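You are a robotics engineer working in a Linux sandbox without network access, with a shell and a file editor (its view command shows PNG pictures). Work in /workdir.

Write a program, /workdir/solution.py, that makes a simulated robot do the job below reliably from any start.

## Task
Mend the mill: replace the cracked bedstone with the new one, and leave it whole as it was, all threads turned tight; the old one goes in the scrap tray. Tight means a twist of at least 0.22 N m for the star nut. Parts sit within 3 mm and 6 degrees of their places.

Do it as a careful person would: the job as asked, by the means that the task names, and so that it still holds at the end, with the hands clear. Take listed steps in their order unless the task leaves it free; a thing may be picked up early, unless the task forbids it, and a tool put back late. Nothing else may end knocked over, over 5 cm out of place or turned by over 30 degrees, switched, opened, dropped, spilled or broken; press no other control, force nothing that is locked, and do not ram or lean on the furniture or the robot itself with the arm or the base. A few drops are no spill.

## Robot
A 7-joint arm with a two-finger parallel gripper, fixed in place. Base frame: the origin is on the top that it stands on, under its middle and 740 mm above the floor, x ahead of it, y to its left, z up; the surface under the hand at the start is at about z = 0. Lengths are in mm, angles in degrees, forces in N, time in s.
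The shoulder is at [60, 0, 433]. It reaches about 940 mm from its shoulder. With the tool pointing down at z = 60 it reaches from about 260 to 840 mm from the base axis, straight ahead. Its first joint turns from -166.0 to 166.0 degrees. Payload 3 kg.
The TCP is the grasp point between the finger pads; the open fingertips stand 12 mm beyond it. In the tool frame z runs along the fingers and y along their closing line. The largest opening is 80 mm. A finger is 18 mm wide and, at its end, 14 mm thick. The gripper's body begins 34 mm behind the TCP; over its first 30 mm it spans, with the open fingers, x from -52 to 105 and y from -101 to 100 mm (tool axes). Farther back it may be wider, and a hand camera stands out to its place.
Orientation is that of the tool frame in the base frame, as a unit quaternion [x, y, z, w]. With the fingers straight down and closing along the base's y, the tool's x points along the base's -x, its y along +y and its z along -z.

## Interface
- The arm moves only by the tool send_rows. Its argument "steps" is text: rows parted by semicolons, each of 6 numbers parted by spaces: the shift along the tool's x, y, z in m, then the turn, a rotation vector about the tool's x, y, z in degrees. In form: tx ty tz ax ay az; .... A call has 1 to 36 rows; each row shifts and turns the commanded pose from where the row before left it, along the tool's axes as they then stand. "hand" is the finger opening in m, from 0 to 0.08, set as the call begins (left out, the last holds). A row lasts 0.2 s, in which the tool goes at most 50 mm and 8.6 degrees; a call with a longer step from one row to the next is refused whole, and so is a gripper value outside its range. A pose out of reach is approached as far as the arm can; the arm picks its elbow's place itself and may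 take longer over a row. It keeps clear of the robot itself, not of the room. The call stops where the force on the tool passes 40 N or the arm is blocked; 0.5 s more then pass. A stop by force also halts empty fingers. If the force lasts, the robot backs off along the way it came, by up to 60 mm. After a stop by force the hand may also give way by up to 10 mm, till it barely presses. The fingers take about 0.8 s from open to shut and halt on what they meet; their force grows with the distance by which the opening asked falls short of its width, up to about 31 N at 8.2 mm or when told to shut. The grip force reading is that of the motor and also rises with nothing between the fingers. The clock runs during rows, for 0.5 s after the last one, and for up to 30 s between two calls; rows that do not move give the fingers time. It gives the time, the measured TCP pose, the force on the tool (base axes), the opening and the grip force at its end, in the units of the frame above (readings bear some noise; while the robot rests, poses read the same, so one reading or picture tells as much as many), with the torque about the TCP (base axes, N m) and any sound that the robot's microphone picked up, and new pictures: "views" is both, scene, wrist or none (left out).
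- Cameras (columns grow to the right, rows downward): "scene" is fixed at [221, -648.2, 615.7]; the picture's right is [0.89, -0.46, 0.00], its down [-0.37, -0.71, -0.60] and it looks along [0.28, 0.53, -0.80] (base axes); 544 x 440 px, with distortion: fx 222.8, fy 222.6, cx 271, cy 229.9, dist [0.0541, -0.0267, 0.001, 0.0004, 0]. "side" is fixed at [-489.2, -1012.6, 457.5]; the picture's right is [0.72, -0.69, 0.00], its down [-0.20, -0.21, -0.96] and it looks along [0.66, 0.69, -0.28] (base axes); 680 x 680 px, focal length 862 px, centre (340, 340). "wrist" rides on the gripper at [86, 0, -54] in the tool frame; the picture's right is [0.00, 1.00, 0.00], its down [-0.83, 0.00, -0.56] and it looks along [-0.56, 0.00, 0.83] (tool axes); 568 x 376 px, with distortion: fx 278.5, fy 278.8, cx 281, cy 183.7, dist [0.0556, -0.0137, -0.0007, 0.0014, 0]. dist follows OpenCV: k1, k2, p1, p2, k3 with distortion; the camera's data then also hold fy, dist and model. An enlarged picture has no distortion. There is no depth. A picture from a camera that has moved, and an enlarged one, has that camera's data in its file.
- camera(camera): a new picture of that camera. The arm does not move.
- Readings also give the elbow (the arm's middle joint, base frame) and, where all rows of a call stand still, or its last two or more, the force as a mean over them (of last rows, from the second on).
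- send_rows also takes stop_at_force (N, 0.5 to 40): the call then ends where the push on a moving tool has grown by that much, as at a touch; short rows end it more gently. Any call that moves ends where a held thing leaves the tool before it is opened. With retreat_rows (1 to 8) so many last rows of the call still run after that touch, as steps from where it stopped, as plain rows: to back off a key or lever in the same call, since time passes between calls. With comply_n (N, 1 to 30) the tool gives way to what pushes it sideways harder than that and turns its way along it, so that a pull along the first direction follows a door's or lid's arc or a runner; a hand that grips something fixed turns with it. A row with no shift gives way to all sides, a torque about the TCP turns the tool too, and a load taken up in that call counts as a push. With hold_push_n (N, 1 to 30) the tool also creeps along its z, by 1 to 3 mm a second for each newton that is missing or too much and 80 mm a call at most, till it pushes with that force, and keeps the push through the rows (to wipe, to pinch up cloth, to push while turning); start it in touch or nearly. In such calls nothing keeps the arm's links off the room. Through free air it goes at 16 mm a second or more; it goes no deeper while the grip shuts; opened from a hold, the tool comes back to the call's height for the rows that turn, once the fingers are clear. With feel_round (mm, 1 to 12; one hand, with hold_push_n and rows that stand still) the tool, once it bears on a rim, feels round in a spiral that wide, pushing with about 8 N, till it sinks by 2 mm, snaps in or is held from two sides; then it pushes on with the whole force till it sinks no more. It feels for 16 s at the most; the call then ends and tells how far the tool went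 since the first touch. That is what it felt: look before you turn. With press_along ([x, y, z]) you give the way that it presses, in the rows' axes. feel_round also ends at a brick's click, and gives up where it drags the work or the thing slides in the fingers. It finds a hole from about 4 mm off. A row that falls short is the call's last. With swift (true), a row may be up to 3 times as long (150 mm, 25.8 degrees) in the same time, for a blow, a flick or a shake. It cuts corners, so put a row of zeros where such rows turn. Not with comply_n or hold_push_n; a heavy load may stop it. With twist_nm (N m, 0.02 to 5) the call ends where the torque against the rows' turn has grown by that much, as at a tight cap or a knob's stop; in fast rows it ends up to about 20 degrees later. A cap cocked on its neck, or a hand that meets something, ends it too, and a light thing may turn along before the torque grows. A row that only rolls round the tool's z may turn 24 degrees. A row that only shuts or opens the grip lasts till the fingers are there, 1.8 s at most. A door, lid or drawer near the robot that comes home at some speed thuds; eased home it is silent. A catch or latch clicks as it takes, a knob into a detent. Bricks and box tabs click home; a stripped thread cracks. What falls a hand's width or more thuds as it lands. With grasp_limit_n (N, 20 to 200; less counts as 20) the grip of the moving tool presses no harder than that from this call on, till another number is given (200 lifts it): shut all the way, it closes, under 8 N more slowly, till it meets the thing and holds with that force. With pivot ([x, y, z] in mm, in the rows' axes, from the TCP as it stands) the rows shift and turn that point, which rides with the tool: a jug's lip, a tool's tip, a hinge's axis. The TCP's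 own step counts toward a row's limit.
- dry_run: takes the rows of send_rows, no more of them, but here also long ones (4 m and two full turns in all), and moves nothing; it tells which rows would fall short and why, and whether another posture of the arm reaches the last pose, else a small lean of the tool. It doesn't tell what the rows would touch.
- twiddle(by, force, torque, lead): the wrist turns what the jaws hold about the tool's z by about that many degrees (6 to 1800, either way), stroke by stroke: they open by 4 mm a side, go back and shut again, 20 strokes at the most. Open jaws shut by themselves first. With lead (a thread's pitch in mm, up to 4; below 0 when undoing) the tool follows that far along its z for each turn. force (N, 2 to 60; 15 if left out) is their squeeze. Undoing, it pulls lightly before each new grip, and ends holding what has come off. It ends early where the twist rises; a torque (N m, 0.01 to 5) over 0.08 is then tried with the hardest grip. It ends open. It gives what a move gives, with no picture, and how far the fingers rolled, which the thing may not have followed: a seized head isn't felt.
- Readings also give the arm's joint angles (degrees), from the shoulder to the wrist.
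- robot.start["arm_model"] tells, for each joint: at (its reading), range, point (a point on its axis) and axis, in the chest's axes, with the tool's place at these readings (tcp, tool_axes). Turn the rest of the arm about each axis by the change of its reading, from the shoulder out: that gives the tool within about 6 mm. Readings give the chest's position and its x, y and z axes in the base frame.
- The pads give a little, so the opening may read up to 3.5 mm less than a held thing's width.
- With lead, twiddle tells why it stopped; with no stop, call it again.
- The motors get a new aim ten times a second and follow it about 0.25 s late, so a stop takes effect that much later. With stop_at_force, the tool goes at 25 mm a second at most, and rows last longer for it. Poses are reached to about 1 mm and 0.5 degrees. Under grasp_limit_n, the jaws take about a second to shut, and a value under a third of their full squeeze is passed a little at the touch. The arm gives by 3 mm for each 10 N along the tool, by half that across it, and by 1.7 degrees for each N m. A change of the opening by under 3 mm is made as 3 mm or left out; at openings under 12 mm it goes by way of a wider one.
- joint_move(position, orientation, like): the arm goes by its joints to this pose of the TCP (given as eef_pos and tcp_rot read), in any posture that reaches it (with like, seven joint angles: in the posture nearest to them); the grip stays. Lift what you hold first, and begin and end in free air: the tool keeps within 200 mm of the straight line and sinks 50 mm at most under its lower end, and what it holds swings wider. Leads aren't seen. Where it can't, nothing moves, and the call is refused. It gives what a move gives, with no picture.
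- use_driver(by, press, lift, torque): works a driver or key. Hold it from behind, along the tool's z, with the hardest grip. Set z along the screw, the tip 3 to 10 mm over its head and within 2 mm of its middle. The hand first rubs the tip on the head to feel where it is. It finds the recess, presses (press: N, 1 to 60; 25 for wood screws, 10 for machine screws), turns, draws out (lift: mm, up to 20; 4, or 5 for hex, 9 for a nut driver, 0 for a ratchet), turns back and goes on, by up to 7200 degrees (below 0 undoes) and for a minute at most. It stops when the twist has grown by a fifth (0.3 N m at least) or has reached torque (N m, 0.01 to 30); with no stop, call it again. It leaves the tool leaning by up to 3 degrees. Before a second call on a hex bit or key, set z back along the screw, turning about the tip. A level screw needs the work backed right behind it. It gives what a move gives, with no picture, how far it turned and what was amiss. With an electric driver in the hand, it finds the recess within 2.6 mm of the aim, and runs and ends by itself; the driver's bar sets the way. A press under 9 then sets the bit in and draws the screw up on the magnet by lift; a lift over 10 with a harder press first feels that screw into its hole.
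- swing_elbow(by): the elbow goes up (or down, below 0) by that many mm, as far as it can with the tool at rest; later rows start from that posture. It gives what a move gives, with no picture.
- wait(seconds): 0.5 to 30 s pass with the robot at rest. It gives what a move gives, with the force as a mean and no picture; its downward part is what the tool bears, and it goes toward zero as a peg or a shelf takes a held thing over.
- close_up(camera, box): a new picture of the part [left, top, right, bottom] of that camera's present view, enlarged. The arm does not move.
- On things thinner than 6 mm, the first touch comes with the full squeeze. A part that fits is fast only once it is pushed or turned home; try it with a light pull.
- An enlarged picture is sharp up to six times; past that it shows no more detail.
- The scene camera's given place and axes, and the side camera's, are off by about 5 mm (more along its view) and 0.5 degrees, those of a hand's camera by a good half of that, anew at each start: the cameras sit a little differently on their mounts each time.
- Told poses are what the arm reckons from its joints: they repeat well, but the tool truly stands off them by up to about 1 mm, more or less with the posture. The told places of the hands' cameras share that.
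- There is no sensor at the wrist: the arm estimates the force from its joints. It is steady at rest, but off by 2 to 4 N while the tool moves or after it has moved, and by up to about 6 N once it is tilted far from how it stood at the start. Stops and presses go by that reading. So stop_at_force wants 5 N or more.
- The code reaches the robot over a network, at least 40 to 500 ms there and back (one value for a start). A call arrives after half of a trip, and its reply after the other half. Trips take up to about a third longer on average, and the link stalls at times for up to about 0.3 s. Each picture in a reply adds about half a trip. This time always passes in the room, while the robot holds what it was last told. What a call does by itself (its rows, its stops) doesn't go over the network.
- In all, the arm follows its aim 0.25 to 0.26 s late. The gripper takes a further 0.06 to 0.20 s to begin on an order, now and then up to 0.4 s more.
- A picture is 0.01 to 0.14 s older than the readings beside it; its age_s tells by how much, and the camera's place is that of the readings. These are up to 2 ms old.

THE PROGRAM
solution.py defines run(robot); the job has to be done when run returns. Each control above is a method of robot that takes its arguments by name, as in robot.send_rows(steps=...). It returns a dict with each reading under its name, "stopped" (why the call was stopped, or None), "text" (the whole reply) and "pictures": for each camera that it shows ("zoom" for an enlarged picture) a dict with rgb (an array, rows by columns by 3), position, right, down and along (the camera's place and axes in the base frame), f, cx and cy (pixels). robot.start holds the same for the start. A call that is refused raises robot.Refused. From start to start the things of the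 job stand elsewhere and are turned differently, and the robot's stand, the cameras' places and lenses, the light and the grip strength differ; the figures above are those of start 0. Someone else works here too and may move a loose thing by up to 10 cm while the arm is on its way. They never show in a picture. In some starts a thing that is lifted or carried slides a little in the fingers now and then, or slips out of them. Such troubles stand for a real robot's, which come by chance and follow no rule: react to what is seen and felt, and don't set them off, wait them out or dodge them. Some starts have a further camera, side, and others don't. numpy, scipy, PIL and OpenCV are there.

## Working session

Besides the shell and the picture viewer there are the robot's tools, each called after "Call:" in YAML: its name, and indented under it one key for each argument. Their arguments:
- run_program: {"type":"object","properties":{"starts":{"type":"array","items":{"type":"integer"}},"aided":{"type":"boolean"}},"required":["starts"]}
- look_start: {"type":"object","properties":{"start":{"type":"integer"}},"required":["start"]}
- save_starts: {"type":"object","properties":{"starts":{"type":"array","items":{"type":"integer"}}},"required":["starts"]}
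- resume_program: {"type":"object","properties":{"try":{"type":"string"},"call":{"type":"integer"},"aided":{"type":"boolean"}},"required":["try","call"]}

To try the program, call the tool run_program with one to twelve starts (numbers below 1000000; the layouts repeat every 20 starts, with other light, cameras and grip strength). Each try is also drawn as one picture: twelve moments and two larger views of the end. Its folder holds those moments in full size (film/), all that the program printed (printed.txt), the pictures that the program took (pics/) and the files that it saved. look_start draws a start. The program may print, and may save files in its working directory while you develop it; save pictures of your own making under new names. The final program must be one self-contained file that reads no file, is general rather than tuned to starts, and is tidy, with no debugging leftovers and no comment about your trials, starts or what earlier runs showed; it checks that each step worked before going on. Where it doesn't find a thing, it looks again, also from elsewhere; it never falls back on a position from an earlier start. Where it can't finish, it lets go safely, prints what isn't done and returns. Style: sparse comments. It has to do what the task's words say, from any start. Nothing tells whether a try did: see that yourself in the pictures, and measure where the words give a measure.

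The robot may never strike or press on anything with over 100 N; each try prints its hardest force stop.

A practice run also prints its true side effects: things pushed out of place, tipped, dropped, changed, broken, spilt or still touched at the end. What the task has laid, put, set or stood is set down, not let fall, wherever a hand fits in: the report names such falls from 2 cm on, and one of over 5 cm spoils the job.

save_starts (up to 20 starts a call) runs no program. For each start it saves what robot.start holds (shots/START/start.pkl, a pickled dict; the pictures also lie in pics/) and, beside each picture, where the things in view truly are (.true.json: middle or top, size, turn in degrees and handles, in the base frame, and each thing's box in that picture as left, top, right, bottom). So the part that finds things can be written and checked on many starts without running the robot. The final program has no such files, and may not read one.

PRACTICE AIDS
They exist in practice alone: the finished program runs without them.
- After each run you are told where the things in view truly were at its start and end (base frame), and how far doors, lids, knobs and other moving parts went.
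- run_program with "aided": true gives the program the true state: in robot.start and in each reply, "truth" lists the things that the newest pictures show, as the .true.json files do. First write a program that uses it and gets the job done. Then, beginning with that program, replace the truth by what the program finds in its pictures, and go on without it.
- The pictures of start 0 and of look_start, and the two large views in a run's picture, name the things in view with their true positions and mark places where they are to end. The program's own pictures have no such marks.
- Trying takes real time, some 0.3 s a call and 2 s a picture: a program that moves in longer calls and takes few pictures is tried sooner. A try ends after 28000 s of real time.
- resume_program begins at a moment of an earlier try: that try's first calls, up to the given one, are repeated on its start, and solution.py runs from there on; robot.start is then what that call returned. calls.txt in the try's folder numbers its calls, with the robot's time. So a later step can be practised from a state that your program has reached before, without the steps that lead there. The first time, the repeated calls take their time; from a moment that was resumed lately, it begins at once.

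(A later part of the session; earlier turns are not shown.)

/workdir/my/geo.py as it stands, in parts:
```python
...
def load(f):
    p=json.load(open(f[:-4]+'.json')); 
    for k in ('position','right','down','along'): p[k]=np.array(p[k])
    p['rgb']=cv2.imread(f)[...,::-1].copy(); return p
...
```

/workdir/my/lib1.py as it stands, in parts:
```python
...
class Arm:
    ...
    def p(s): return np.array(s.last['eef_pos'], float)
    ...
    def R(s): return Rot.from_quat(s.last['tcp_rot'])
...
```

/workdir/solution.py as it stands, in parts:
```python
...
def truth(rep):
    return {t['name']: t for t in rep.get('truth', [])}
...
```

View /workdir/my/t.png

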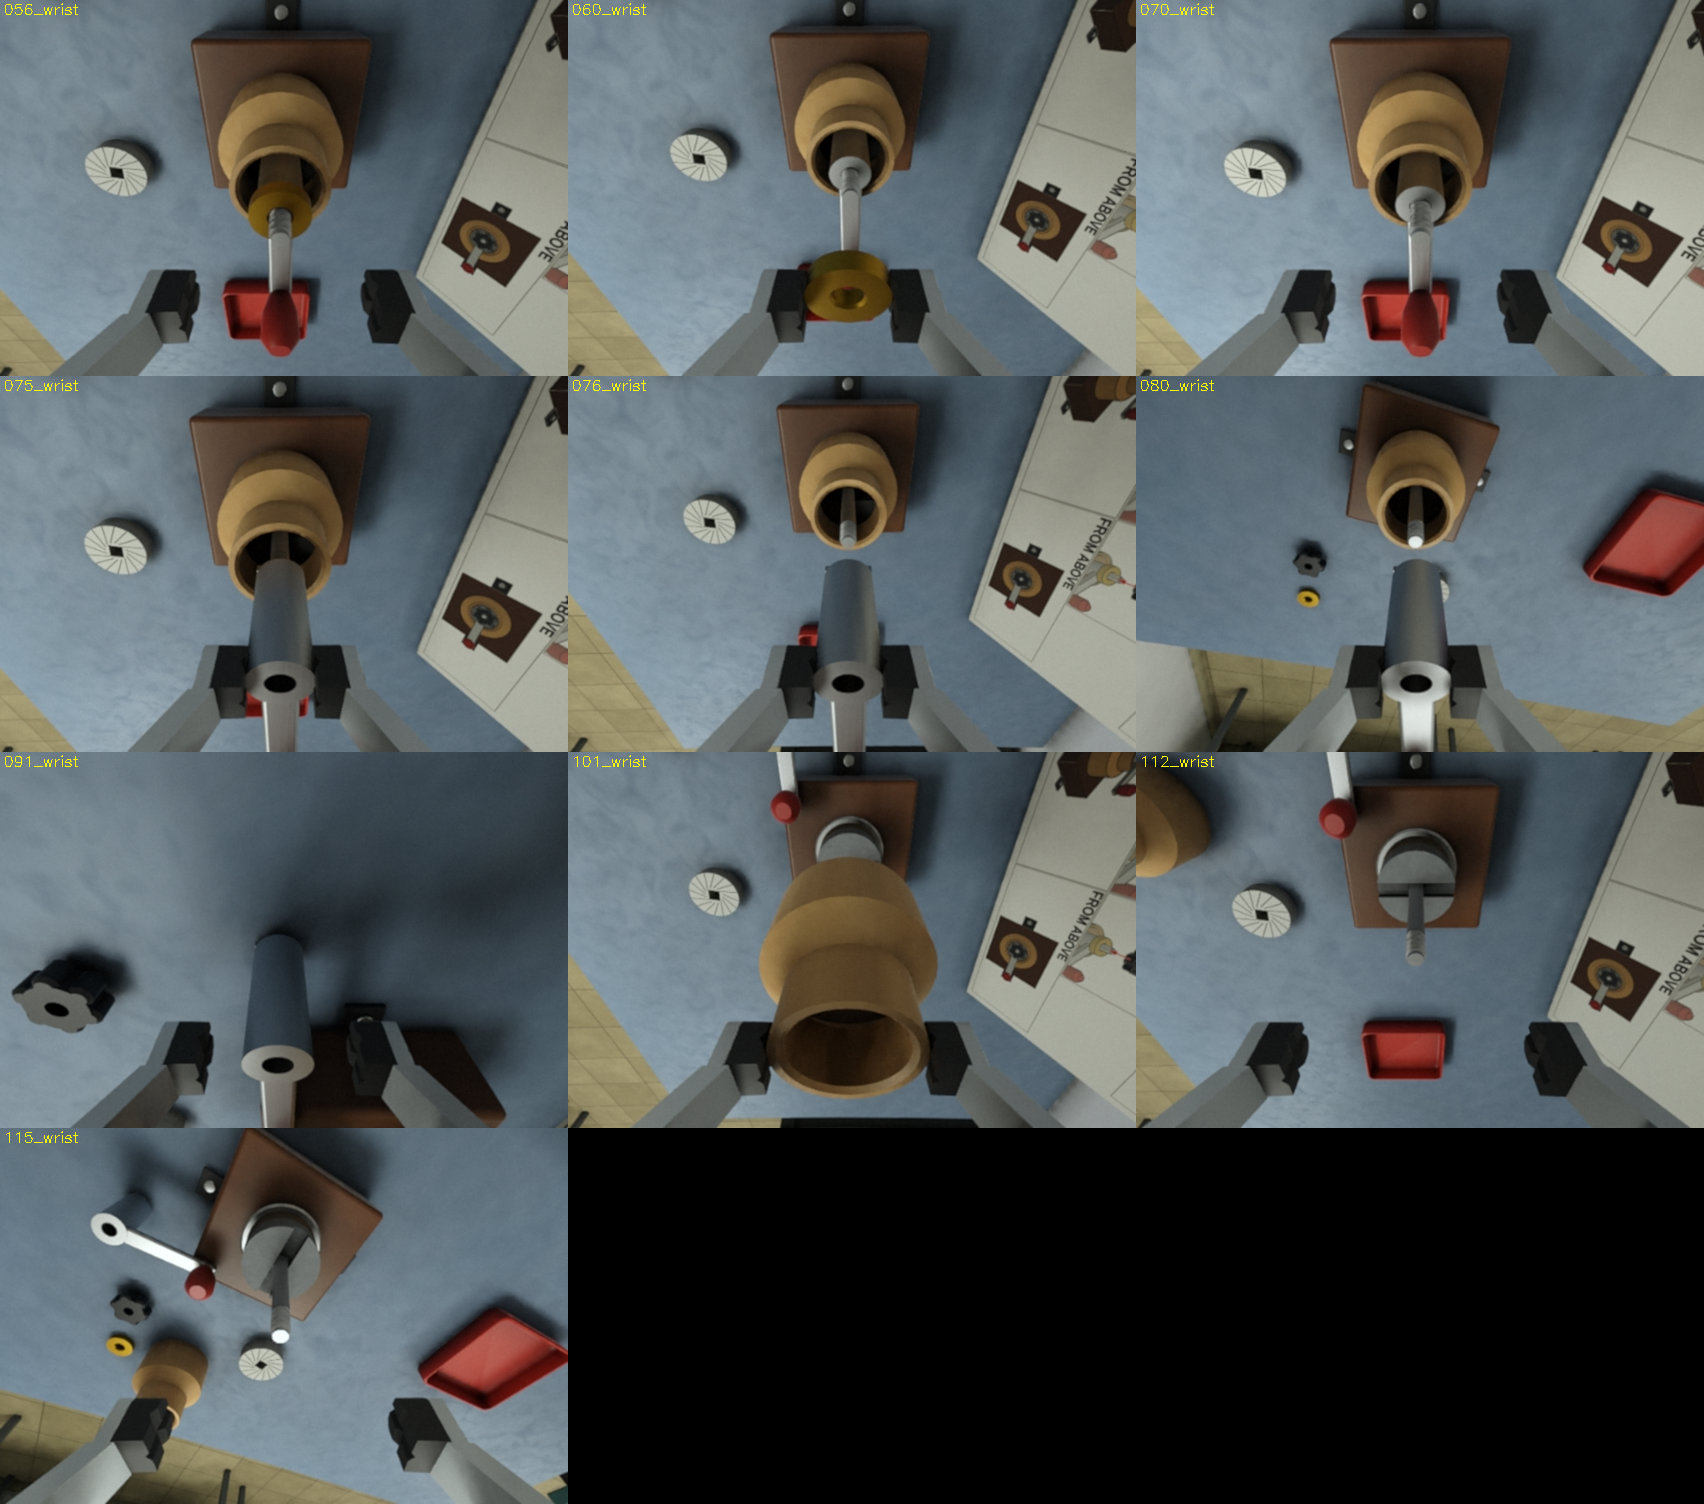

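```bash
cd /workdir; cat my/e2.py my/e3.py; for r in 004 005 006 007; do echo == $r; cut -c1-210 runs/${r}_start12/printed.txt | head -24; done
```

```text
def tr(robot, cam='side'):
    r = robot.camera(camera=cam)
    for t in r['truth']:
        if t['name'] not in ('leaflet', 'scrap tray', 'peg board'):
            print('   ', t['name'], t.get('centre'), t['yaw'], t.get('tilt'), t.get('foot_top_z'))
    return r
def run(robot):
    a = Arm(robot)
    M = np.array([500, 58, 0.])
    a.go([500, 58, 330], down(0))
    a.go([500, 58, 200], down(0), hand=0.06)
    a.go([500, 58, 168], down(0))
    r = a.hand(0, views='wrist')
    print(r['text'])
    a.zoom('side', M + [0, 0, 160], 50)
    for i in range(6):
        r = a.take(robot.twiddle(by=-360, force=20, lead=-2))
        print(r['text'])
        tr(robot)
        if r['finger_force'] > 5: break
    a.zoom('side', M + [0, 0, 160], 50)
def run(robot):
    a = Arm(robot)
    M = np.array([500, 58, 0.])
    print(list(robot.start))
    a.take(robot.wait(seconds=0.5))
    a.go([500, 58, 177], down(180))
    r = a.take(robot.twiddle(by=-1800, force=20, lead=-1.5))
    short(r); print(list(r))
    tr(robot)
    a.zoom('side', M + [0, 0, 170], 50)
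== 004
go [500  58 330] -> [499.8, 58.1, 329.6] [-0.3, 1.3, 0.3] [-0.23, -0.06, -0.03] 80.2 None
go [500  58 200] -> [499.9, 57.9, 200.6] [0.8, 0.8, -0.1] [0.05, 0.16, -0.23] 60.0 None
go [500  58 168] -> [500.1, 58.4, 167.3] [-0.6, 0.8, -1.0] [-0.11, 0.01, 0.04] 60.0 None
hand 0 35.7 28.8 [-0.9, 0.8, -0.8] [-0.1, 0.0, 0.02] None
clock: 7.1
eef_pos: [500.1, 58.3, 167.3]
tcp_rot: [0.003, 1.0, 0.0, 0.0]
wrist_force: [-0.9, 0.8, -0.8]
mean force: [-0.81, 0.78, -0.89]
wrist_torque: [-0.1, 0.0, 0.02]
finger_gap: 35.7
finger_force: 28.8
joint angles: [16.1, 15.4, -7.4, 147.3, 6.6, 17.5, 3.2]
elbow: [218.9, 34.9, 716.1]
joints allow a turn about the tool's z of: [160.0, -260.0]
chest position: [0.1, -0.0, 433.0]
chest axes: [[1.0, 0.0, 0.0], [0.0, 1.0, 0.0], [0.0, 0.0, 1.0]]
clock: 33.4
eef_pos: [500.1, 58.1, 168.5]
tcp_rot: [1.0, 0.001, -0.001, -0.003]
wrist_force: [0.5, 1.7, -1.3]
mean force: [0.43, 1.68, -1.3]
wrist_torque: [0.04, 0.18, -0.28]
finger_gap: 54.7
== 005
['stopped', 'text', 'clock', 'eef_pos', 'tcp_rot', 'wrist_force', 'mean force', 'wrist_torque', 'finger_gap', 'finger_force', 'joint angles', 'elbow', 'chest position', 'chest axes', 'fingers rolled', 'strokes'
go [500  58 177] -> [499.9, 58.0, 177.4] [0.7, 0.4, -0.5] [-0.01, 0.38, -0.05] 55.1 None
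clock: 227.5 | eef_pos: [499.9, 58.1, 182.7] | tcp_rot: [0.867, 0.499, 0.0, 0.001] | wrist_force: [1.2, 0.9, -1.8] | wrist_torque: [0.0, 0.17, -0.27] | finger_gap: 35.7 | finger_force: 19.2 | joint angles: [-52
['stopped', 'text', 'clock', 'eef_pos', 'tcp_rot', 'wrist_force', 'wrist_torque', 'finger_gap', 'finger_force', 'joint angles', 'elbow', 'chest position', 'chest axes', 'fingers rolled', 'strokes', 'truth', 'pi
    new bedstone [563.0, -103.0, 9.0] -100.0 0 [0.0, 18.0] [55.0, 55.0, 18.0]
    runner stone [500.0, 58.0, 82.0] 0.0 0 [73.0, 91.0] [56.0, 56.0, 18.0]
    mill hopper [500.0, 58.0, 92.0] 0.0 0 [50.0, 134.0] [80.0, 80.0, 84.0]
    mill crank [537.0, 58.0, 132.0] 0.0 0 [85.0, 179.0] [97.0, 23.0, 94.0]
    brass collar [500.0, 58.0, 151.0] 0.0 0 [147.0, 155.0] [30.0, 30.0, 8.0]
    star nut [500.0, 58.0, 179.0] -119.0 0 [169.0, 189.0] [40.0, 36.0, 20.0]
== 006
go [500  58 177] -> [499.9, 58.0, 177.3] [0.9, 0.7, -0.9] [-0.08, 0.37, -0.1] 55.1 None
clock: 211.7 | eef_pos: [499.8, 58.1, 177.2] | tcp_rot: [0.504, 0.863, 0.001, 0.001] | wrist_force: [1.5, 1.7, -1.3] | wrist_torque: [0.0, 0.16, -0.19] | finger_gap: 50.2 | finger_force: 0.0 | joint angles: [12
clock: 215.5 | eef_pos: [500.1, 57.9, 178.0] | tcp_rot: [1.0, 0.0, 0.001, -0.003] | wrist_force: [-1.8, 0.8, 0.5] | wrist_torque: [-0.09, -0.09, -0.24] | finger_gap: 35.7 | finger_force: 29.2 | joint angles: [-
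    new bedstone [563.0, -103.0, 9.0] -100.0 0 [0.0, 18.0] [55.0, 55.0, 18.0]
    runner stone [500.0, 58.0, 82.0] 0.0 0 [73.0, 91.0] [56.0, 56.0, 18.0]
    mill hopper [500.0, 58.0, 92.0] 0.0 0 [50.0, 134.0] [80.0, 80.0, 84.0]
    mill crank [537.0, 58.0, 132.0] 0.0 0 [85.0, 179.0] [97.0, 23.0, 94.0]
    brass collar [500.0, 58.0, 151.0] 0.0 0 [147.0, 155.0] [30.0, 30.0, 8.0]
    star nut [500.0, 58.0, 174.0] -118.0 0 [164.0, 184.0] [40.0, 36.0, 20.0]
clock: 219.0 | eef_pos: [500.2, 57.6, 178.3] | tcp_rot: [0.003, 1.0, 0.0, 0.001] | wrist_force: [1.2, 2.7, 0.3] | wrist_torque: [-0.23, 0.34, -0.09] | finger_gap: 49.4 | finger_force: 0.0 | joint angles: [2.0, 
clock: 221.7 | eef_pos: [500.1, 58.3, 178.4] | tcp_rot: [0.866, -0.5, 0.001, 0.001] | wrist_force: [-0.3, 1.2, 0.1] | wrist_torque: [-0.07, 0.29, -0.21] | finger_gap: 35.7 | finger_force: 28.9 | joint angles: [
    new bedstone [563.0, -103.0, 9.0] -100.0 0 [0.0, 18.0] [55.0, 55.0, 18.0]
    runner stone [500.0, 58.0, 82.0] 0.0 0 [73.0, 91.0] [56.0, 56.0, 18.0]
    mill hopper [500.0, 58.0, 92.0] 0.0 0 [50.0, 134.0] [80.0, 80.0, 84.0]
    mill crank [537.0, 58.0, 132.0] 0.0 0 [85.0, 179.0] [97.0, 23.0, 94.0]
    brass collar [500.0, 58.0, 151.0] 0.0 0 [147.0, 155.0] [30.0, 30.0, 8.0]
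    star nut [500.0, 58.0, 174.0] 1.0 0 [163.0, 184.0] [40.0, 36.0, 20.0]
go [500  58 215] -> [500.1, 57.7, 215.1] [-1.1, 0.4, -2.1] [-0.01, -0.06, -0.22] 35.7 None
Traceback (most recent call last):
  File "solution.py", line 77, in run
== 007
go [500  58 177] -> [499.9, 58.0, 177.4] [0.7, 0.4, -0.5] [-0.01, 0.38, -0.05] 55.1 None
clock: 211.7 | eef_pos: [500.4, 58.1, 177.2] | tcp_rot: [0.504, 0.863, 0.001, 0.001] | wrist_force: [1.3, 2.0, -1.3] | wrist_torque: [-0.05, 0.15, -0.21] | finger_gap: 50.2 | finger_force: 0.0 | joint angles: [
clock: 215.5 | eef_pos: [499.9, 58.2, 177.9] | tcp_rot: [1.0, 0.002, 0.0, -0.002] | wrist_force: [-1.8, 0.6, 0.8] | wrist_torque: [-0.06, -0.1, -0.26] | finger_gap: 35.3 | finger_force: 28.9 | joint angles: [-3
    new bedstone [563.0, -103.0, 9.0] -100.0 0 [0.0, 18.0] [55.0, 55.0, 18.0]
    runner stone [500.0, 58.0, 82.0] 0.0 0 [73.0, 91.0] [56.0, 56.0, 18.0]
    mill hopper [500.0, 58.0, 92.0] 0.0 0 [50.0, 134.0] [80.0, 80.0, 84.0]
    mill crank [537.0, 58.0, 132.0] 0.0 0 [85.0, 179.0] [97.0, 23.0, 94.0]
    brass collar [500.0, 58.0, 151.0] 0.0 0 [147.0, 155.0] [30.0, 30.0, 8.0]
    star nut [500.0, 58.0, 174.0] -118.0 0 [164.0, 184.0] [40.0, 36.0, 20.0]
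clock: 219.0 | eef_pos: [500.4, 58.1, 178.2] | tcp_rot: [0.002, 1.0, 0.002, 0.0] | wrist_force: [1.3, 2.2, -0.1] | wrist_torque: [-0.18, 0.31, -0.07] | finger_gap: 49.4 | finger_force: 0.0 | joint angles: [1.8,
clock: 221.8 | eef_pos: [500.1, 58.4, 178.0] | tcp_rot: [0.866, -0.501, 0.0, 0.002] | wrist_force: [0.1, 1.4, -0.1] | wrist_torque: [0.0, 0.31, -0.19] | finger_gap: 35.3 | finger_force: 28.9 | joint angles: [-2
    new bedstone [563.0, -103.0, 9.0] -100.0 0 [0.0, 18.0] [55.0, 55.0, 18.0]
    runner stone [500.0, 58.0, 82.0] 0.0 0 [73.0, 91.0] [56.0, 56.0, 18.0]
    mill hopper [500.0, 58.0, 92.0] 0.0 0 [50.0, 134.0] [80.0, 80.0, 84.0]
    mill crank [537.0, 58.0, 132.0] 0.0 0 [85.0, 179.0] [97.0, 23.0, 94.0]
    brass collar [500.0, 58.0, 151.0] 0.0 0 [147.0, 155.0] [30.0, 30.0, 8.0]
    star nut [500.0, 58.0, 174.0] 1.0 0 [163.0, 184.0] [40.0, 36.0, 20.0]
go [500  58 215] -> [499.6, 57.1, 215.2] [-1.6, -0.4, -2.3] [0.12, -0.13, -0.23] 8.7 stopped in row 1: the held thing left the tool; the commanded pose is now the measured one
```

```bash
cd /workdir; python3 - <<'E'
import json,pickle,numpy as np
for s in range(20):
    T={}
    for c in ('scene','side','wrist'):
        d=json.load(open(f'shots/{s}/pics/000_{c}.true.json'))
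        for t in (d if isinstance(d,list) else d['things']): T[t['name']]=t
    M=np.array(T['mill hopper']['centre'][:2]); y=T['mill hopper']['yaw']
    c,sn=np.cos(np.radians(y)),np.sin(np.radians(y)); R=np.array([[c,sn],[-sn,c]])
    f=lambda p:(R@(np.array(p[:2])-M)).round().astype(int)
    st=pickle.load(open(f'shots/{s}/start.pkl','rb'))
    print(s,'M',M,y,'ax',f([60,0]),'stone',f(T['new bedstone']['centre']) if 'new bedstone' in T else None,'tray',f(T['scrap tray']['top']) if 'scrap tray' in T else None,'leaf',f(T['leaflet']['centre']),T['leaflet']['yaw']-y,'hand',f(st['eef_pos']),round(st['eef_pos'][2]))
E
```

```text
0 M [ 158. -350.] -90.0 ax [-350  -98] stone [ 122 -115] tray [238   7] leaf [ 91 227] -5.0 hand [ 76 158] 406
1 M [500. 158.] 0.0 ax [-440 -158] stone [ 168 -106] tray [310 -20] leaf [-66 280] 8.0 hand [27 14] 365Traceback (most recent call last):
  File "<stdin>", line 11, in <module>
KeyError: 'leaflet'
```

```bash
cd /workdir; cat > my/lay.py <<'E'
import json,pickle,numpy as np
def layout(s):
    T={}
    for c in ('scene','side','wrist'):
        d=json.load(open(f'/workdir/shots/{s}/pics/000_{c}.true.json'))
        for t in (d if isinstance(d,list) else d['things']): T[t['name']]=t
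    return T
if __name__=='__main__':
  for s in range(20):
    T=layout(s)
    h=T.get('mill hopper') or T['star nut']
    M=np.array(h['centre'][:2]); y=h['yaw']
    c,sn=np.cos(np.radians(y)),np.sin(np.radians(y)); R=np.array([[c,sn],[-sn,c]])
    f=lambda p:(R@(np.array(p[:2])-M)).round().astype(int)
    g=lambda n,k='centre': f(T[n][k]) if n in T else None
    st=pickle.load(open(f'shots/{s}/start.pkl','rb'))
    print(s,'M',M,y,'ax',f([60,0]),'stone',g('new bedstone'),'tray',g('scrap tray','top'),'leaf',g('leaflet'),T['leaflet']['yaw']-y if 'leaflet' in T else None,'hand',f(st['eef_pos']),round(st['eef_pos'][2]))
E
python3 my/lay.py
```

```text
0 M [ 158. -350.] -90.0 ax [-350  -98] stone [ 122 -115] tray [238   7] leaf [ 91 227] -5.0 hand [ 76 158] 406
1 M [500. 158.] 0.0 ax [-440 -158] stone [ 168 -106] tray [310 -20] leaf [-66 280] 8.0 hand [27 14] 365
2 M [550. 108.] 0.0 ax [-490 -108] stone [  97 -100] tray [238 -27] leaf None None hand [-224 -362] 458
3 M [400. 258.] 0.0 ax [-340 -258] stone [100  81] tray [310 -20] leaf None None hand [-221  260] 410
4 M [450.  58.] 0.0 ax [-390  -58] stone [ 150 -142] tray [310 -20] leaf None None hand [ -65 -394] 359
5 M [ 465. -313.] -45.0 ax [-508  -65] stone [ 192 -147] tray [310 -20] leaf None None hand [-121 -375] 397
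6 M [550. 158.] 0.0 ax [-490 -158] stone [ 131 -153] tray [310 -20] leaf [ 20 251] 2.0 hand [-175  250] 357
7 M [450.  58.] 0.0 ax [-390  -58] stone [129  57] tray [310 -20] leaf [-92 270] -2.0 hand [0 0] 400
8 M [500. 158.] 0.0 ax [-440 -158] stone [ 236 -117] tray [210  27] leaf None None hand [-24 -64] 424
9 M [450. 108.] 0.0 ax [-390 -108] stone [ 185 -122] tray [218  19] leaf [-87 259] 11.0 hand [-38 149] 445
10 M [500. 158.] 0.0 ax [-440 -158] stone [170 -65] tray [310 -20] leaf None None hand [-83 -11] 450
11 M [350. 208.] 0.0 ax [-290 -208] stone [148  48] tray [310 -20] leaf None None hand [  55 -165] 456
12 M [500.  58.] 0.0 ax [-440  -58] stone [  63 -161] tray [310 -20] leaf [ 27 281] 0.0 hand [-62 151] 383
13 M [171. 324.] 45.0 ax [-308 -151] stone [ 143 -182] tray [202   1] leaf [117 288] -8.0 hand [ 74 120] 443
14 M [350. 108.] 0.0 ax [-290 -108] stone [241  29] tray [ 235 -126] leaf None None hand [ 61 -56] 457
15 M [450. 158.] 0.0 ax [-390 -158] stone [   0 -143] tray [310 -20] leaf None None hand [  79 -102] 429
16 M [ 501. -277.] -45.0 ax [-508 -116] stone [  33 -146] tray [310 -21] leaf [  4 245] -3.0 hand [-205   30] 410
17 M [430. -65.] -45.0 ax [-308 -216] stone [178  25] tray [310 -21] leaf None None hand [ 145 -159] 448
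18 M [ 430. -207.] -45.0 ax [-408 -115] stone [129 -45] tray [310 -20] leaf None None hand [ -99 -359] 391
19 M [450. 158.] 0.0 ax [-390 -158] stone [134 -45] tray [310 -20] leaf None None hand [-165  122] 433
```

```bash
mkdir -p /workdir/src; cd /workdir; cat > src/a_arm.py <<'E'
import time
from dataclasses import dataclass

import cv2
import numpy as np
from scipy.optimize import least_squares
from scipy.spatial.transform import Rotation

# A hand pose is [x, y, z, yaw, lean]. At yaw 0 the wrist camera is on the -x side;
# a positive lean tips the hand's body toward the yaw and lifts the camera.
FIRST_AXIS = np.array([60.0, 0.0])
UP = np.array([0.0, 0.0, 1.0])
STILL = [0.0] * 6
CRUISE = 280.0


class Trouble(Exception):
    pass


def spin(degrees):
    return Rotation.from_euler('z', degrees, degrees=True)


def tipped(yaw, tilt):
    return spin(yaw) * Rotation.from_euler('y', tilt, degrees=True)


def attitude(yaw, lean=0.0):
    return tipped(yaw, lean) * Rotation.from_quat([0, 1, 0, 0])


def heading(degrees):
    return np.array([np.cos(np.radians(degrees)), np.sin(np.radians(degrees))])


def bearing(vector):
    return float(np.degrees(np.arctan2(vector[1], vector[0])))


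def wrap(angle, period=360.0):
    return (angle + period / 2) % period - period / 2


def easy_yaw(xy, yaw, period=360.0):
    """The equivalent yaw nearest to the middle of the wrist's range at xy."""
    middle = bearing(np.asarray(xy)[:2] - FIRST_AXIS) + 45
    return middle + wrap(yaw - middle, period)


def raised(pose, by):
    return np.asarray(pose, float) + [0, 0, by, 0, 0]


def at_height(pose, z):
    return raised(pose, z - pose[2])


def rows_between(a, b, step, turn):
    d = b - a
    count = int(np.ceil(max(np.linalg.norm(d[:3]) / step, np.hypot(d[3], d[4]) / turn, 1e-6)))
    poses = [a + d * k / count for k in range(count + 1)]
    rows = []
    for p, q in zip(poses, poses[1:]):
        back = attitude(*p[3:]).inv()
        rows.append([*back.apply(q[:3] - p[:3]) / 1000, *(back * attitude(*q[3:])).as_rotvec(degrees=True)])
    return rows


def as_text(rows):
    return '; '.join(' '.join(f'{value:.7f}' for value in row) for row in rows)


class Arm:
    def __init__(self, robot):
        self.robot = robot
        self.reply = robot.start
        self.aim = self.pose()

    @property
    def position(self):
        return np.array(self.reply['eef_pos'], float)

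    @property
    def rotation(self):
        return Rotation.from_quat(self.reply['tcp_rot'])

    @property
    def gap(self):
        return self.reply['finger_gap']

    @property
    def force(self):
        return np.array(self.reply.get('mean force') or self.reply['wrist_force'], float)

    def pose(self):
        axes = self.rotation.as_matrix()
        yaw = bearing(axes[:, 1]) - 90
        by_joints = bearing(self.position[:2] - FIRST_AXIS) - self.reply['joint angles'][6]
        return np.array([*self.position, by_joints + wrap(yaw - by_joints), np.degrees(np.arcsin(axes[2, 0]))])

    def path(self, poses, step, turn):
        stops = [self.aim] + [np.asarray(pose, float) for pose in poses]
        return [row for a, b in zip(stops, stops[1:]) for row in rows_between(a, b, step, turn)]

    def reaches(self, *poses):
        try:
            return 'fall short' not in self.robot.dry_run(steps=as_text(self.path(poses, 400, 45)))['text']
        except self.robot.Refused:
            return False

    def move(self, *poses, step=40.0, turn=8.0, pause=0, **options):
        """Go through the poses; False if the arm was stopped on the way."""
        rows = self.path(poses, step, turn) + [STILL] * pause
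        began = self.aim
        for first in range(0, len(rows), 36):
            self.reply = self.robot.send_rows(steps=as_text(rows[first:first + 36]), **options)
            if self.reply['stopped']:
                break
        if poses:
            self.aim = np.array(poses[-1], float)
        if self.reply['stopped']:
            along_line = 'on the row' in self.reply['stopped']
            kept = (np.abs(self.aim - began) < 1e-6) & along_line
            self.aim = np.where(kept, self.aim, self.pose())
        LOG.move(self)
        return not self.reply['stopped']

    def jaws(self, opening):
        self.reply = self.robot.send_rows(steps=as_text([STILL] * 3), hand=opening / 1000)
        LOG.move(self, 'jaws')

    def twiddle(self, **options):
        self.reply = self.robot.twiddle(**options)
        self.aim = self.pose()
        LOG.move(self, 'twiddle')
        return self.reply['stopped'] or ''
E
cat > src/z_log.py <<'E'


import pickle
class Log:
    def __init__(s): s.items = []
    def move(s, arm, what='go'):
        r = arm.reply
        print(f"  {r['clock']:.0f} {what}", np.round(arm.aim, 1).tolist(), 'e', np.round(arm.position - arm.aim[:3], 1).tolist(), 'F', r['wrist_force'], 'Tz', r['wrist_torque'][2], 'gap', r['finger_gap'], (r['stopped'] or '')[:110], r.get('sounds', r.get('sound', '')))
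    def picture(s, tag, reply, cam, extra=None):
        p = dict(reply['pictures'][cam]); p['rgb'] = cv2.imencode('.png', np.asarray(p['rgb']))[1]
        s.items.append(dict(tag=tag, cam=cam, pic=p, eef=reply['eef_pos'], rot=reply['tcp_rot'], gap=reply['finger_gap'], clock=reply['clock'], truth=reply.get('truth'), extra=extra))
    def save(s):
        pickle.dump(s.items, open('log.pkl', 'wb'))
LOG = Log()
E
cat > src/m1.py <<'E'


@dataclass(frozen=True)
class Part:
    name: str
    seat: float        # height of its lowest point on the mill
    height: float
    grip: float        # TCP above its lowest point
    width: float       # jaw gap when held
    lean: float = 0.0
    symmetry: float = 0.0
    discs: tuple = ()  # outline on the table: (offset along its yaw, radius, height)
    rest_tilt: float = 0.0
    rest_z: float = 0.0


NUT = Part('star nut', 154, 20, 13, 35.7, 0, 60, ((0, 20, 20),))
COLLAR = Part('brass collar', 146, 8, 13, 29.3, 0, 0, ((0, 15, 8),))
CRANK = Part('mill crank', 85, 94, 63, 22.4, 0, 360, ((10, 24, 45), (40, 18, 60), (75, 18, 40), (110, 18, 45)), 32.5, 1)
HOPPER = Part('mill hopper', 50, 84, 86, 53.6, 0, 0, ((0, 40, 84),))
RUNNER = Part('runner stone', 72.5, 18, 20, 55.5, 45, 180, ((0, 28, 18),))
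OLD_STONE = Part('cracked bedstone', 54.5, 18, 20, 55.5, 45, 90, ((0, 28, 18),))
NEW_STONE = Part('new bedstone', 54.5, 18, 20, 55.5, 45, 90, ((0, 28, 18),))
SPINDLE_TOP = 168.0


@dataclass
class Place:
    origin: np.ndarray
    yaw: float = 0.0
    tilt: float = 0.0


@dataclass
class Hold:
    part: Part
    offset: np.ndarray   # the part's origin in the tool frame
    lean: float          # the hand's lean with the part upright
    twist: float         # the part's yaw less the hand's

    def hand(self, origin, yaw, tilt=0.0):
        lean = self.lean + tilt
        return np.array([*(origin - attitude(yaw, lean).apply(self.offset)), yaw, lean])


def plain_hold(part, twist=0.0):
    return Hold(part, attitude(0, part.lean).inv().apply(-part.grip * UP), part.lean, twist)


def hand_points(opening):
    points = [(x, s * (opening / 2 + out), z) for x in (-9, 9) for s in (-1, 1) for out, z in ((0, 12), (14, 12), (28, -20))]
    points += [(s * x, y, z) for s in (-1, 1) for x, z in ((20, -34), (26, -70), (30, -100)) for y in np.linspace(-101, 101, 9)]
    points += [(x, y, z) for y in (-16, 16) for x, z in ((-52, -42), (-52, -80), (75, -61), (97, -47), (110, -67))]
    points += [(*(r * heading(a)), z) for r, z in ((50, -130), (70, -175), (110, -230)) for a in range(0, 360, 30)]
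    return np.array(points, float)


class Job:
    def __init__(self, robot):
        self.robot = robot
        self.arm = Arm(robot)
        self.loose = {}
        self.hold = None
        self.truth = {}
        self.note(robot.start, 'start')

    # ---- aided stand-ins
    def note(self, reply, tag):
        for cam in reply.get('pictures', {}):
            LOG.picture(tag, reply, cam, None if self.hold is None else (self.hold.part.name, self.hold.twist))
        self.seen = {t['name']: t for t in reply.get('truth', [])}
        self.truth.update(self.seen)

    def look(self, tag, *poses, **options):
        self.arm.move(*poses, pause=2, views='wrist', **options)
        self.note(self.arm.reply, tag)

    def true_place(self, part):
        t = self.truth[part.name]
        if part is CRANK:
            R = tipped(t['yaw'], t['tilt'])
            return Place(np.array(t['centre']) - R.apply([37, 0, 47]), t['yaw'], t['tilt'])
        return Place(np.array(t['centre']) - part.height / 2 * UP, t['yaw'], t['tilt'])

    def survey(self):
        arm = self.arm
        self.centre = self.true_place(HOPPER).origin * [1, 1, 0]
        self.mill_yaw = self.truth['mill hopper']['yaw']
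        self.look('survey', at_height(arm.aim, 420), [*self.at(0, 0, 420), easy_yaw(self.centre, self.mill_yaw), 20])
        for x, y in ((200, -60), (150, -220), (-50, -220)):
            p = self.at(x, y, 420)
            pose = [*p, easy_yaw(p, self.mill_yaw - 30), 20]
            if arm.reaches(pose):
                self.look('survey', pose)
        for yaw in (-60, 30, 120):
            self.look('mill', [*self.at(0, 0, 250), self.mill_yaw + yaw, 0])
        self.loose[NEW_STONE] = self.true_place(NEW_STONE)
        self.tray = Place(np.array(self.truth['scrap tray']['top']), self.truth['scrap tray']['yaw'])

    def locate(self, part):
        for attempt in range(3):
            place = self.loose[part]
            pose = self.best_grip(part, place)
            self.travel(raised(pose, 110))
            self.look('locate ' + part.name)
            if part.name not in self.seen:
                print('NOT SEEN', part.name)
                for cam in ('scene', 'side'):
                    self.note(self.robot.camera(camera=cam), 'lost')
            found = self.loose[part] = self.true_place(part)
            print('LOCATE', part.name, np.round(found.origin - place.origin, 1), found.yaw, found.tilt)
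            if np.linalg.norm((found.origin - place.origin)[:2]) < 20:
                return found

    def check_hold(self, tag):
        part = self.hold.part
        self.look(tag + ' ' + part.name)
        place = self.true_place(part)
        offset = self.arm.rotation.inv().apply(place.origin - self.arm.position)
        print('HOLD', part.name, np.round(offset - self.hold.offset, 1), 'twist', round(wrap(place.yaw - self.arm.aim[3] - self.hold.twist, part.symmetry or 360), 1), 'tilt', place.tilt)

    # ---- geometry
    def at(self, x, y, z):
        return self.centre + spin(self.mill_yaw).apply([x, y, z])

    def discs(self, part, place):
        return [(*(place.origin[:2] + along * heading(place.yaw)), r, h) for along, r, h in part.discs]

    def obstacles(self, but=None, roomy=False):
        discs = [(0, 0, 230, 110), (*FIRST_AXIS, 130, 500), (*self.centre[:2], 42, 180)]
        discs += [(*self.at(x, y, 0)[:2], 45, 50) for x in (-30, 30) for y in (-30, 30)]
        discs += [(*self.at(x, 420, 0)[:2], 300, 100) for x in range(-300, 401, 100)]
        discs += [(*self.at(x, 470, 0)[:2], 300, 270) for x in range(-300, 401, 100)]
        if but != 'tray':
            discs.append((*self.tray.origin[:2], 110 if roomy else 85, 28))
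        for part, place in self.loose.items():
            if part is not but:
                discs += self.discs(part, place)
        if roomy:
            discs.append((*self.loose[NEW_STONE].origin[:2], 85, 20))
        return np.array(discs, float)

    def room(self, pose, opening, discs):
        points = attitude(*pose[3:]).apply(hand_points(opening)) + pose[:3]
        beside = np.linalg.norm(points[:, None, :2] - discs[:, :2], axis=2) - discs[:, 2]
        return np.maximum(beside, points[:, 2:] - discs[:, 3]).min()

    def best_grip(self, part, place):
        discs = self.obstacles(but=part)
        if part in (NUT, CRANK):
            yaws = place.yaw + np.arange(0, 360, part.symmetry)
        else:
            yaws = self.mill_yaw + np.arange(0, 360, 15)
        poses = [plain_hold(part).hand(place.origin, easy_yaw(place.origin, yaw), part.rest_tilt) for yaw in yaws]
        liked = self.mill_yaw - (90 if part.lean else 0)
        poses.sort(key=lambda p: abs(wrap(p[3] - liked)) / 30 - min(self.room(p, self.opening(part), discs), 25))
        for pose in poses:
            if self.arm.reaches(*self.route(pose)):
                return pose
        raise Trouble('no grip')

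    def opening(self, part):
        return min(part.width + 24, 80)

    def parking(self, part):
        discs = self.obstacles(roomy=True)
        options = []
        for x in range(-160, 301, 30):
            for y in range(-310, -90, 30):
                origin = self.at(x, y, part.rest_z)
                if not 340 < np.linalg.norm(origin[:2] - FIRST_AXIS) < 700:
                    continue
                for turn in (-90, -45, 0):
                    yaw = easy_yaw(origin, self.mill_yaw + turn)
                    place = Place(origin, yaw + self.hold.twist, part.rest_tilt)
                    own = np.array(self.discs(part, place))
                    space = (np.linalg.norm(own[:, None, :2] - discs[:, :2], axis=2) - own[:, 2:3] - discs[:, 2]).min()
                    pose = self.hold.hand(origin, yaw, part.rest_tilt)
                    room = min(space - 10, self.room(pose, self.opening(part), discs), 25)
                    options.append((np.hypot(x, y) / 60 - room, place, pose))
        options.sort(key=lambda option: option[0])
        for cost, place, pose in options[:40]:
            if self.arm.reaches(*self.route(pose)):
                print('PARK', part.name, np.round(place.origin), round(cost, 1))
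                return place, pose
        raise Trouble('no place')

    # ---- motion
    def route(self, pose):
        z = CRUISE if self.hold and self.hold.part.grip > 40 else 225
        return [at_height(self.arm.aim, max(z, self.arm.aim[2])), at_height(pose, max(z, pose[2])), pose]

    def travel(self, pose, **options):
        self.arm.move(*self.route(np.asarray(pose, float)), **options)

    def grasp(self, part, pose, twist, lift):
        arm = self.arm
        arm.move(raised(pose, 25), hand=self.opening(part) / 1000)
        arm.move(pose, stop_at_force=8)
        arm.jaws(0)
        self.hold = plain_hold(part, twist)
        self.look('gripped ' + part.name)
        arm.move(raised(pose, 12), stop_at_force=15)
        if arm.gap > part.width - 5:
            arm.move(at_height(pose, lift), step=15)
        if abs(arm.gap - part.width) > 3:
            print('SLIP', part.name)
            self.hold = None
            arm.jaws(self.opening(part))
            self.look('slipped ' + part.name, at_height(arm.aim, max(lift, pose[2] + 110)))
            print({k: (t.get('centre'), t['yaw'], t.get('tilt')) for k, t in self.seen.items() if k == part.name})
            return False
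        self.check_hold('lifted')
        return True

    def take_off(self, part, z=None):
        origin = self.at(0, 0, z or part.seat)
        yaw = self.arm.aim[3] if part is NUT else self.mill_yaw - (90 if part.lean else 0)
        pose = plain_hold(part).hand(origin, yaw)
        for attempt in range(3):
            self.travel(at_height(pose, 225))
            self.look('on mill ' + part.name)
            if self.grasp(part, pose, 0 if part is NUT else self.mill_yaw - yaw, SPINDLE_TOP + 20 + part.grip):
                return
        raise Trouble('take off')

    def set_down(self, pose):
        arm, part = self.arm, self.hold.part
        self.travel(raised(pose, 70))
        self.check_hold('over table')
        arm.move(raised(pose, 12))
        arm.move(raised(pose, -8), stop_at_force=5)
        print('DOWN', part.name, round(arm.position[2] - pose[2], 1))
        arm.jaws(self.opening(part))
        self.hold = None
        self.look('left ' + part.name, raised(pose, 110))
        print('LEFT', self.true_place(part))

    def park(self, part):
        place, pose = self.parking(part)
        self.set_down(pose)
        self.loose[part] = place

    def scrap(self):
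        discs = self.obstacles(but='tray')
        poses = [self.hold.hand(self.tray.origin + 6 * UP, easy_yaw(self.tray.origin, self.tray.yaw + 45 + 90 * k), -12) for k in range(4)]
        poses.sort(key=lambda p: -min(self.room(p, 70, discs), 25))
        pose = next(p for p in poses if self.arm.reaches(*self.route(p)))
        self.set_down(pose)

    def pick(self, part):
        for attempt in range(3):
            place = self.locate(part)
            pose = self.best_grip(part, place)
            self.arm.move(raised(pose, 110))
            if self.grasp(part, pose, place.yaw - pose[3], pose[2] + 60):
                del self.loose[part]
                return
        raise Trouble('pick')

    def put_on(self, part, seat=None):
        arm, hold = self.arm, self.hold
        seat = seat or part.seat
        yaw = liked = self.mill_yaw - (90 if part.lean else 0)
        if part.symmetry:
            yaw = liked + wrap(self.mill_yaw - hold.twist - liked, part.symmetry)
        pose = hold.hand(self.at(0, 0, seat), yaw)
        self.travel(raised(pose, SPINDLE_TOP + 25 - seat))
        self.check_hold('over mill')
        arm.move(raised(pose, SPINDLE_TOP + 6 - seat))
        self.check_hold('over tip')
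        arm.move(raised(pose, -6), stop_at_force=8)
        print('SEAT', part.name, round(arm.position[2] - pose[2], 1))
        if part is not NUT:
            arm.jaws(self.opening(part))
            self.hold = None
            self.look('seated ' + part.name, at_height(pose, 225))
            print('SEATED', self.true_place(part))

    def stroke(self, yaw, z, way):
        arm = self.arm
        arm.move(hand=0.05, pause=2)
        arm.move([*self.at(0, 0, z), arm.aim[3], 0], [*self.at(0, 0, z), yaw, 0], turn=24 - 1e-6)
        arm.jaws(0)
        return arm.move([*self.at(0, 0, z + way), yaw + 240 * way, 0], turn=24 + 1e-6)

    def unscrew(self):
        arm = self.arm
        yaw = easy_yaw(self.centre, self.mill_yaw + 120, 60) - 120
        self.travel([*self.at(0, 0, 200), yaw, 0], hand=0.06)
        arm.move([*self.at(0, 0, 167), yaw, 0], stop_at_force=8)
        for k in range(10):
            self.stroke(yaw, 167 + k, 1)
        print(arm.twiddle(by=-720, force=20, lead=-1.5))
        self.hold = plain_hold(NUT)
        self.look('off')
        arm.move(at_height(arm.aim, 205), step=15)
        if arm.gap < 30:
            print('SLIP nut')
            arm.jaws(60)
            self.take_off(NUT, 163.5)
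        else:
            self.check_hold('lifted')

    def screw_on(self):
        arm = self.arm
        yaw = easy_yaw(self.centre, arm.aim[3] + 120, 60) + 120
        z = arm.position[2]
        for k in range(7):
            self.stroke(yaw, z - k, -1)
            self.look('screwing')
            print('NUT', self.seen.get('star nut'))
        print(arm.twiddle(by=1080, force=20, lead=1.5, torque=0.3))
        print(arm.reply['text'][-600:])
        self.hold = None
        self.look('done', at_height(arm.aim, 260))

    def mend(self):
        self.survey()
        self.unscrew()
        self.park(NUT)
        for part in (COLLAR, CRANK, HOPPER, RUNNER):
            self.take_off(part)
            self.park(part)
        self.take_off(OLD_STONE)
        self.scrap()
        for part in (NEW_STONE, RUNNER, HOPPER, CRANK, COLLAR):
            self.pick(part)
            self.put_on(part)
        self.pick(NUT)
        self.put_on(NUT, 163.5)
        self.screw_on()


def run(robot):
    try:
        Job(robot).mend()
    finally:
        LOG.save()
E
python3 - <<'E'
s=open('/workdir/src/m1.py').read()
s=s.replace("arm.move([*self.at(0, 0, z), arm.aim[3], 0], [*self.at(0, 0, z), yaw, 0], turn=24 - 1e-6)","arm.move([*self.at(0, 0, z), arm.aim[3], 0], [*self.at(0, 0, z), yaw, 0], turn=23.9)").replace("turn=24 + 1e-6","turn=23.9")
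open('/workdir/src/m1.py','w').write(s)
E
cat src/a_arm.py src/m1.py src/z_log.py > solution.py; python3 -c "
import solution as S, numpy as np
from lib2to3 import *" 2>/dev/null; python3 - <<'E'
import sys; sys.path.insert(0,'/workdir'); sys.path.insert(0,'/workdir/my')
import solution as S, lib1, numpy as np
print(np.abs(S.attitude(30,45).as_matrix()-lib1.attitude(30,45).as_matrix()).max())
print(S.attitude(0,45).as_matrix().round(2), S.plain_hold(S.RUNNER))
E
grep -h "cracked" /workdir/runs/010_start12/printed.txt | head -3
```

```text
0.0
[[-0.71  0.   -0.71]
 [ 0.    1.    0.  ]
 [ 0.71  0.   -0.71]] Hold(part=Part(name='runner stone', seat=72.5, height=18, grip=20, width=55.5, lean=45, symmetry=180, discs=((0, 28, 18),), rest_tilt=0.0, rest_z=0.0), offset=array([-14.14213562,   0.        ,  14.14213562]), lean=45, twist=0.0)
    cracked bedstone [500.0, 58.0, 64.0] 0.0 0 [55.0, 73.0] [55.0, 55.0, 18.0]
    cracked bedstone [502.0, 59.0, 193.0] 0.0 0 [184.0, 202.0] [55.0, 55.0, 18.0]
```

Call:
run_program:
  starts: [12]
  aided: true

```text
start 12: the program crashed; ended at 21 s after 10 calls; force stops 0; side effects: none; picture: runs/012_start12/film.png
truly, at the start (base frame, mm): new bedstone middle [563.0, -103.0, 9.0], turned -100.0 degrees; runner stone middle [500.0, 58.0, 81.0], turned 0.0 degrees; mill hopper middle [500.0, 58.0, 92.0], turned 0.0 degrees; mill crank middle [537.0, 58.0, 132.0], turned 0.0 degrees; brass collar middle [500.0, 58.0, 150.0], turned 0.0 degrees; star nut middle [500.0, 58.0, 164.0], turned 0.0 degrees; scrap tray top [810.0, 38.0, 4.0], turned 0.0 degrees; leaflet middle [527.0, 339.0, 133.0], turned 0.0 degrees; peg board middle [210.0, 128.0, 27.0], turned 0.0 degrees
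truly, at the end (base frame, mm): new bedstone middle [563.0, -103.0, 9.0], turned -100.0 degrees; runner stone middle [500.0, 58.0, 81.0], turned 0.0 degrees; mill hopper middle [500.0, 58.0, 92.0], turned 0.0 degrees; mill crank middle [537.0, 58.0, 132.0], turned 0.0 degrees; brass collar middle [500.0, 58.0, 150.0], turned 0.0 degrees; star nut middle [500.0, 58.0, 164.0], turned 0.0 degrees; scrap tray top [810.0, 38.0, 4.0], turned 0.0 degrees; leaflet middle [527.0, 339.0, 133.0], turned 0.0 degrees; peg board middle [210.0, 128.0, 27.0], turned 0.0 degrees; scrap tray middle [810.0, 38.0, 13.0], turned 0.0 degrees
  2 go [500.0, 58.0, 420.0, 0.0, 20.0] e [-0.8, -0.6, -0.2] F [0.1, 3.6, 0.6] Tz -0.08 gap 80.2  
  5 go [700.0, -2.0, 420.0, -30.0, 20.0] e [-0.6, -0.8, -0.3] F [0.6, 2.2, -0.6] Tz 0.04 gap 80.2  
  8 go [650.0, -162.0, 420.0, -30.0, 20.0] e [-0.6, -0.4, -0.3] F [0.9, 2.2, 1.0] Tz 0.11 gap 80.2  
  10 go [450.0, -162.0, 420.0, -30.0, 20.0] e [-0.9, -0.4, 0.0] F [0.1, 2.1, -1.7] Tz 0.0 gap 80.2  
  13 go [500.0, 58.0, 250.0, -60.0, 0.0] e [-0.6, 0.1, -0.2] F [-0.2, 0.1, 1.5] Tz -0.12 gap 80.2  
  17 go [500.0, 58.0, 250.0, 30.0, 0.0] e [-0.4, -1.0, 0.1] F [0.9, 1.7, 1.1] Tz -0.11 gap 80.2  
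  21 go [500.0, 58.0, 250.0, 120.0, 0.0] e [-0.3, -0.8, -0.2] F [-1.4, 2.0, 1.3] Tz -0.17 gap 80.2  
Traceback (most recent call last):
  File "solution.py", line 474, in run
    Job(robot).mend()
    ~~~~~~~~~~~~~~~^^
  File "solution.py", line 456, in mend
    self.survey()
    ~~~~~~~~~~~^^
  File "solution.py", line 235, in survey
    self.tray = Place(np.array(self.truth['scrap tray']['top']), self.truth['scrap tray']['yaw'])
                               ~~~~~~~~~~~~~~~~~~~~~~~~^^^^^^^
KeyError: 'top'
```

```bash
cd /workdir; python3 - <<'E'
s=open('src/m1.py').read()
s=s.replace("self.tray = Place(np.array(self.truth['scrap tray']['top']), self.truth['scrap tray']['yaw'])","t = self.truth['scrap tray']\n        self.tray = Place(np.array([*(t.get('top') or t['centre'])[:2], 4.0]), t['yaw'])")
open('src/m1.py','w').write(s)
E
cat > src/z_log.py <<'E'


import pickle, builtins
TRACE = open('trace.txt', 'w', buffering=1)
def print(*a):
    builtins.print(*a, file=TRACE)
    if str(a[0]).startswith(('SLIP', 'NOT', 'Not', 'The mill', '!')): builtins.print(*a)
class Log:
    def __init__(s): s.items = []
    def move(s, arm, what='go'):
        r = arm.reply
        snd = [l for l in r['text'].split('\n') if 'sound' in l or 'heard' in l]
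        print(f"  {r['clock']:.0f} {what}", np.round(arm.aim, 1).tolist(), 'e', np.round(arm.position - arm.aim[:3], 1).tolist(), 'F', r['wrist_force'], 'Tz', r['wrist_torque'][2], 'gap', r['finger_gap'], (r['stopped'] or '')[:70], *snd)
    def picture(s, tag, reply, cam, extra=None):
        p = dict(reply['pictures'][cam]); p['rgb'] = cv2.imencode('.png', np.asarray(p['rgb']))[1]
        s.items.append(dict(tag=tag, cam=cam, pic=p, eef=reply['eef_pos'], rot=reply['tcp_rot'], gap=reply['finger_gap'], clock=reply['clock'], truth=reply.get('truth'), extra=extra))
    def save(s):
        pickle.dump(s.items, open('log.pkl', 'wb'))
LOG = Log()
E
cat src/a_arm.py src/m1.py src/z_log.py > solution.py
```

```text
(no output)
```

Call:
run_program:
  starts: [12]
  aided: true

```text
start 12: the program ran to its end; ended at 636 s after 315 calls; force stops 0; side effects: none; picture: runs/013_start12/film.png
truly, at the start (base frame, mm): new bedstone middle [563.0, -103.0, 9.0], turned -100.0 degrees; runner stone middle [500.0, 58.0, 81.0], turned 0.0 degrees; mill hopper middle [500.0, 58.0, 92.0], turned 0.0 degrees; mill crank middle [537.0, 58.0, 132.0], turned 0.0 degrees; brass collar middle [500.0, 58.0, 150.0], turned 0.0 degrees; star nut middle [500.0, 58.0, 164.0], turned 0.0 degrees; scrap tray top [810.0, 38.0, 4.0], turned 0.0 degrees; leaflet middle [527.0, 339.0, 133.0], turned 0.0 degrees; peg board middle [210.0, 128.0, 27.0], turned 0.0 degrees
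truly, at the end (base frame, mm): new bedstone middle [500.0, 59.0, 64.0], turned -89.0 degrees; runner stone middle [500.0, 59.0, 82.0], turned 1.0 degrees; mill hopper middle [500.0, 58.0, 92.0], turned -93.0 degrees; mill crank middle [740.0, 53.0, 19.0], turned 179.0 degrees; brass collar middle [500.0, 58.0, 95.0], turned -85.0 degrees; star nut middle [500.0, 58.0, 164.0], turned 179.0 degrees; cracked bedstone middle [842.0, 38.0, 13.0], turned -133.0 degrees; scrap tray top [822.0, 45.0, 4.0], turned -11.0 degrees; leaflet middle [527.0, 339.0, 133.0], turned 0.0 degrees; peg board middle [210.0, 128.0, 27.0], turned 0.0 degrees; scrap tray middle [822.0, 45.0, 13.0], turned -11.0 degrees
SLIP runner stone
```

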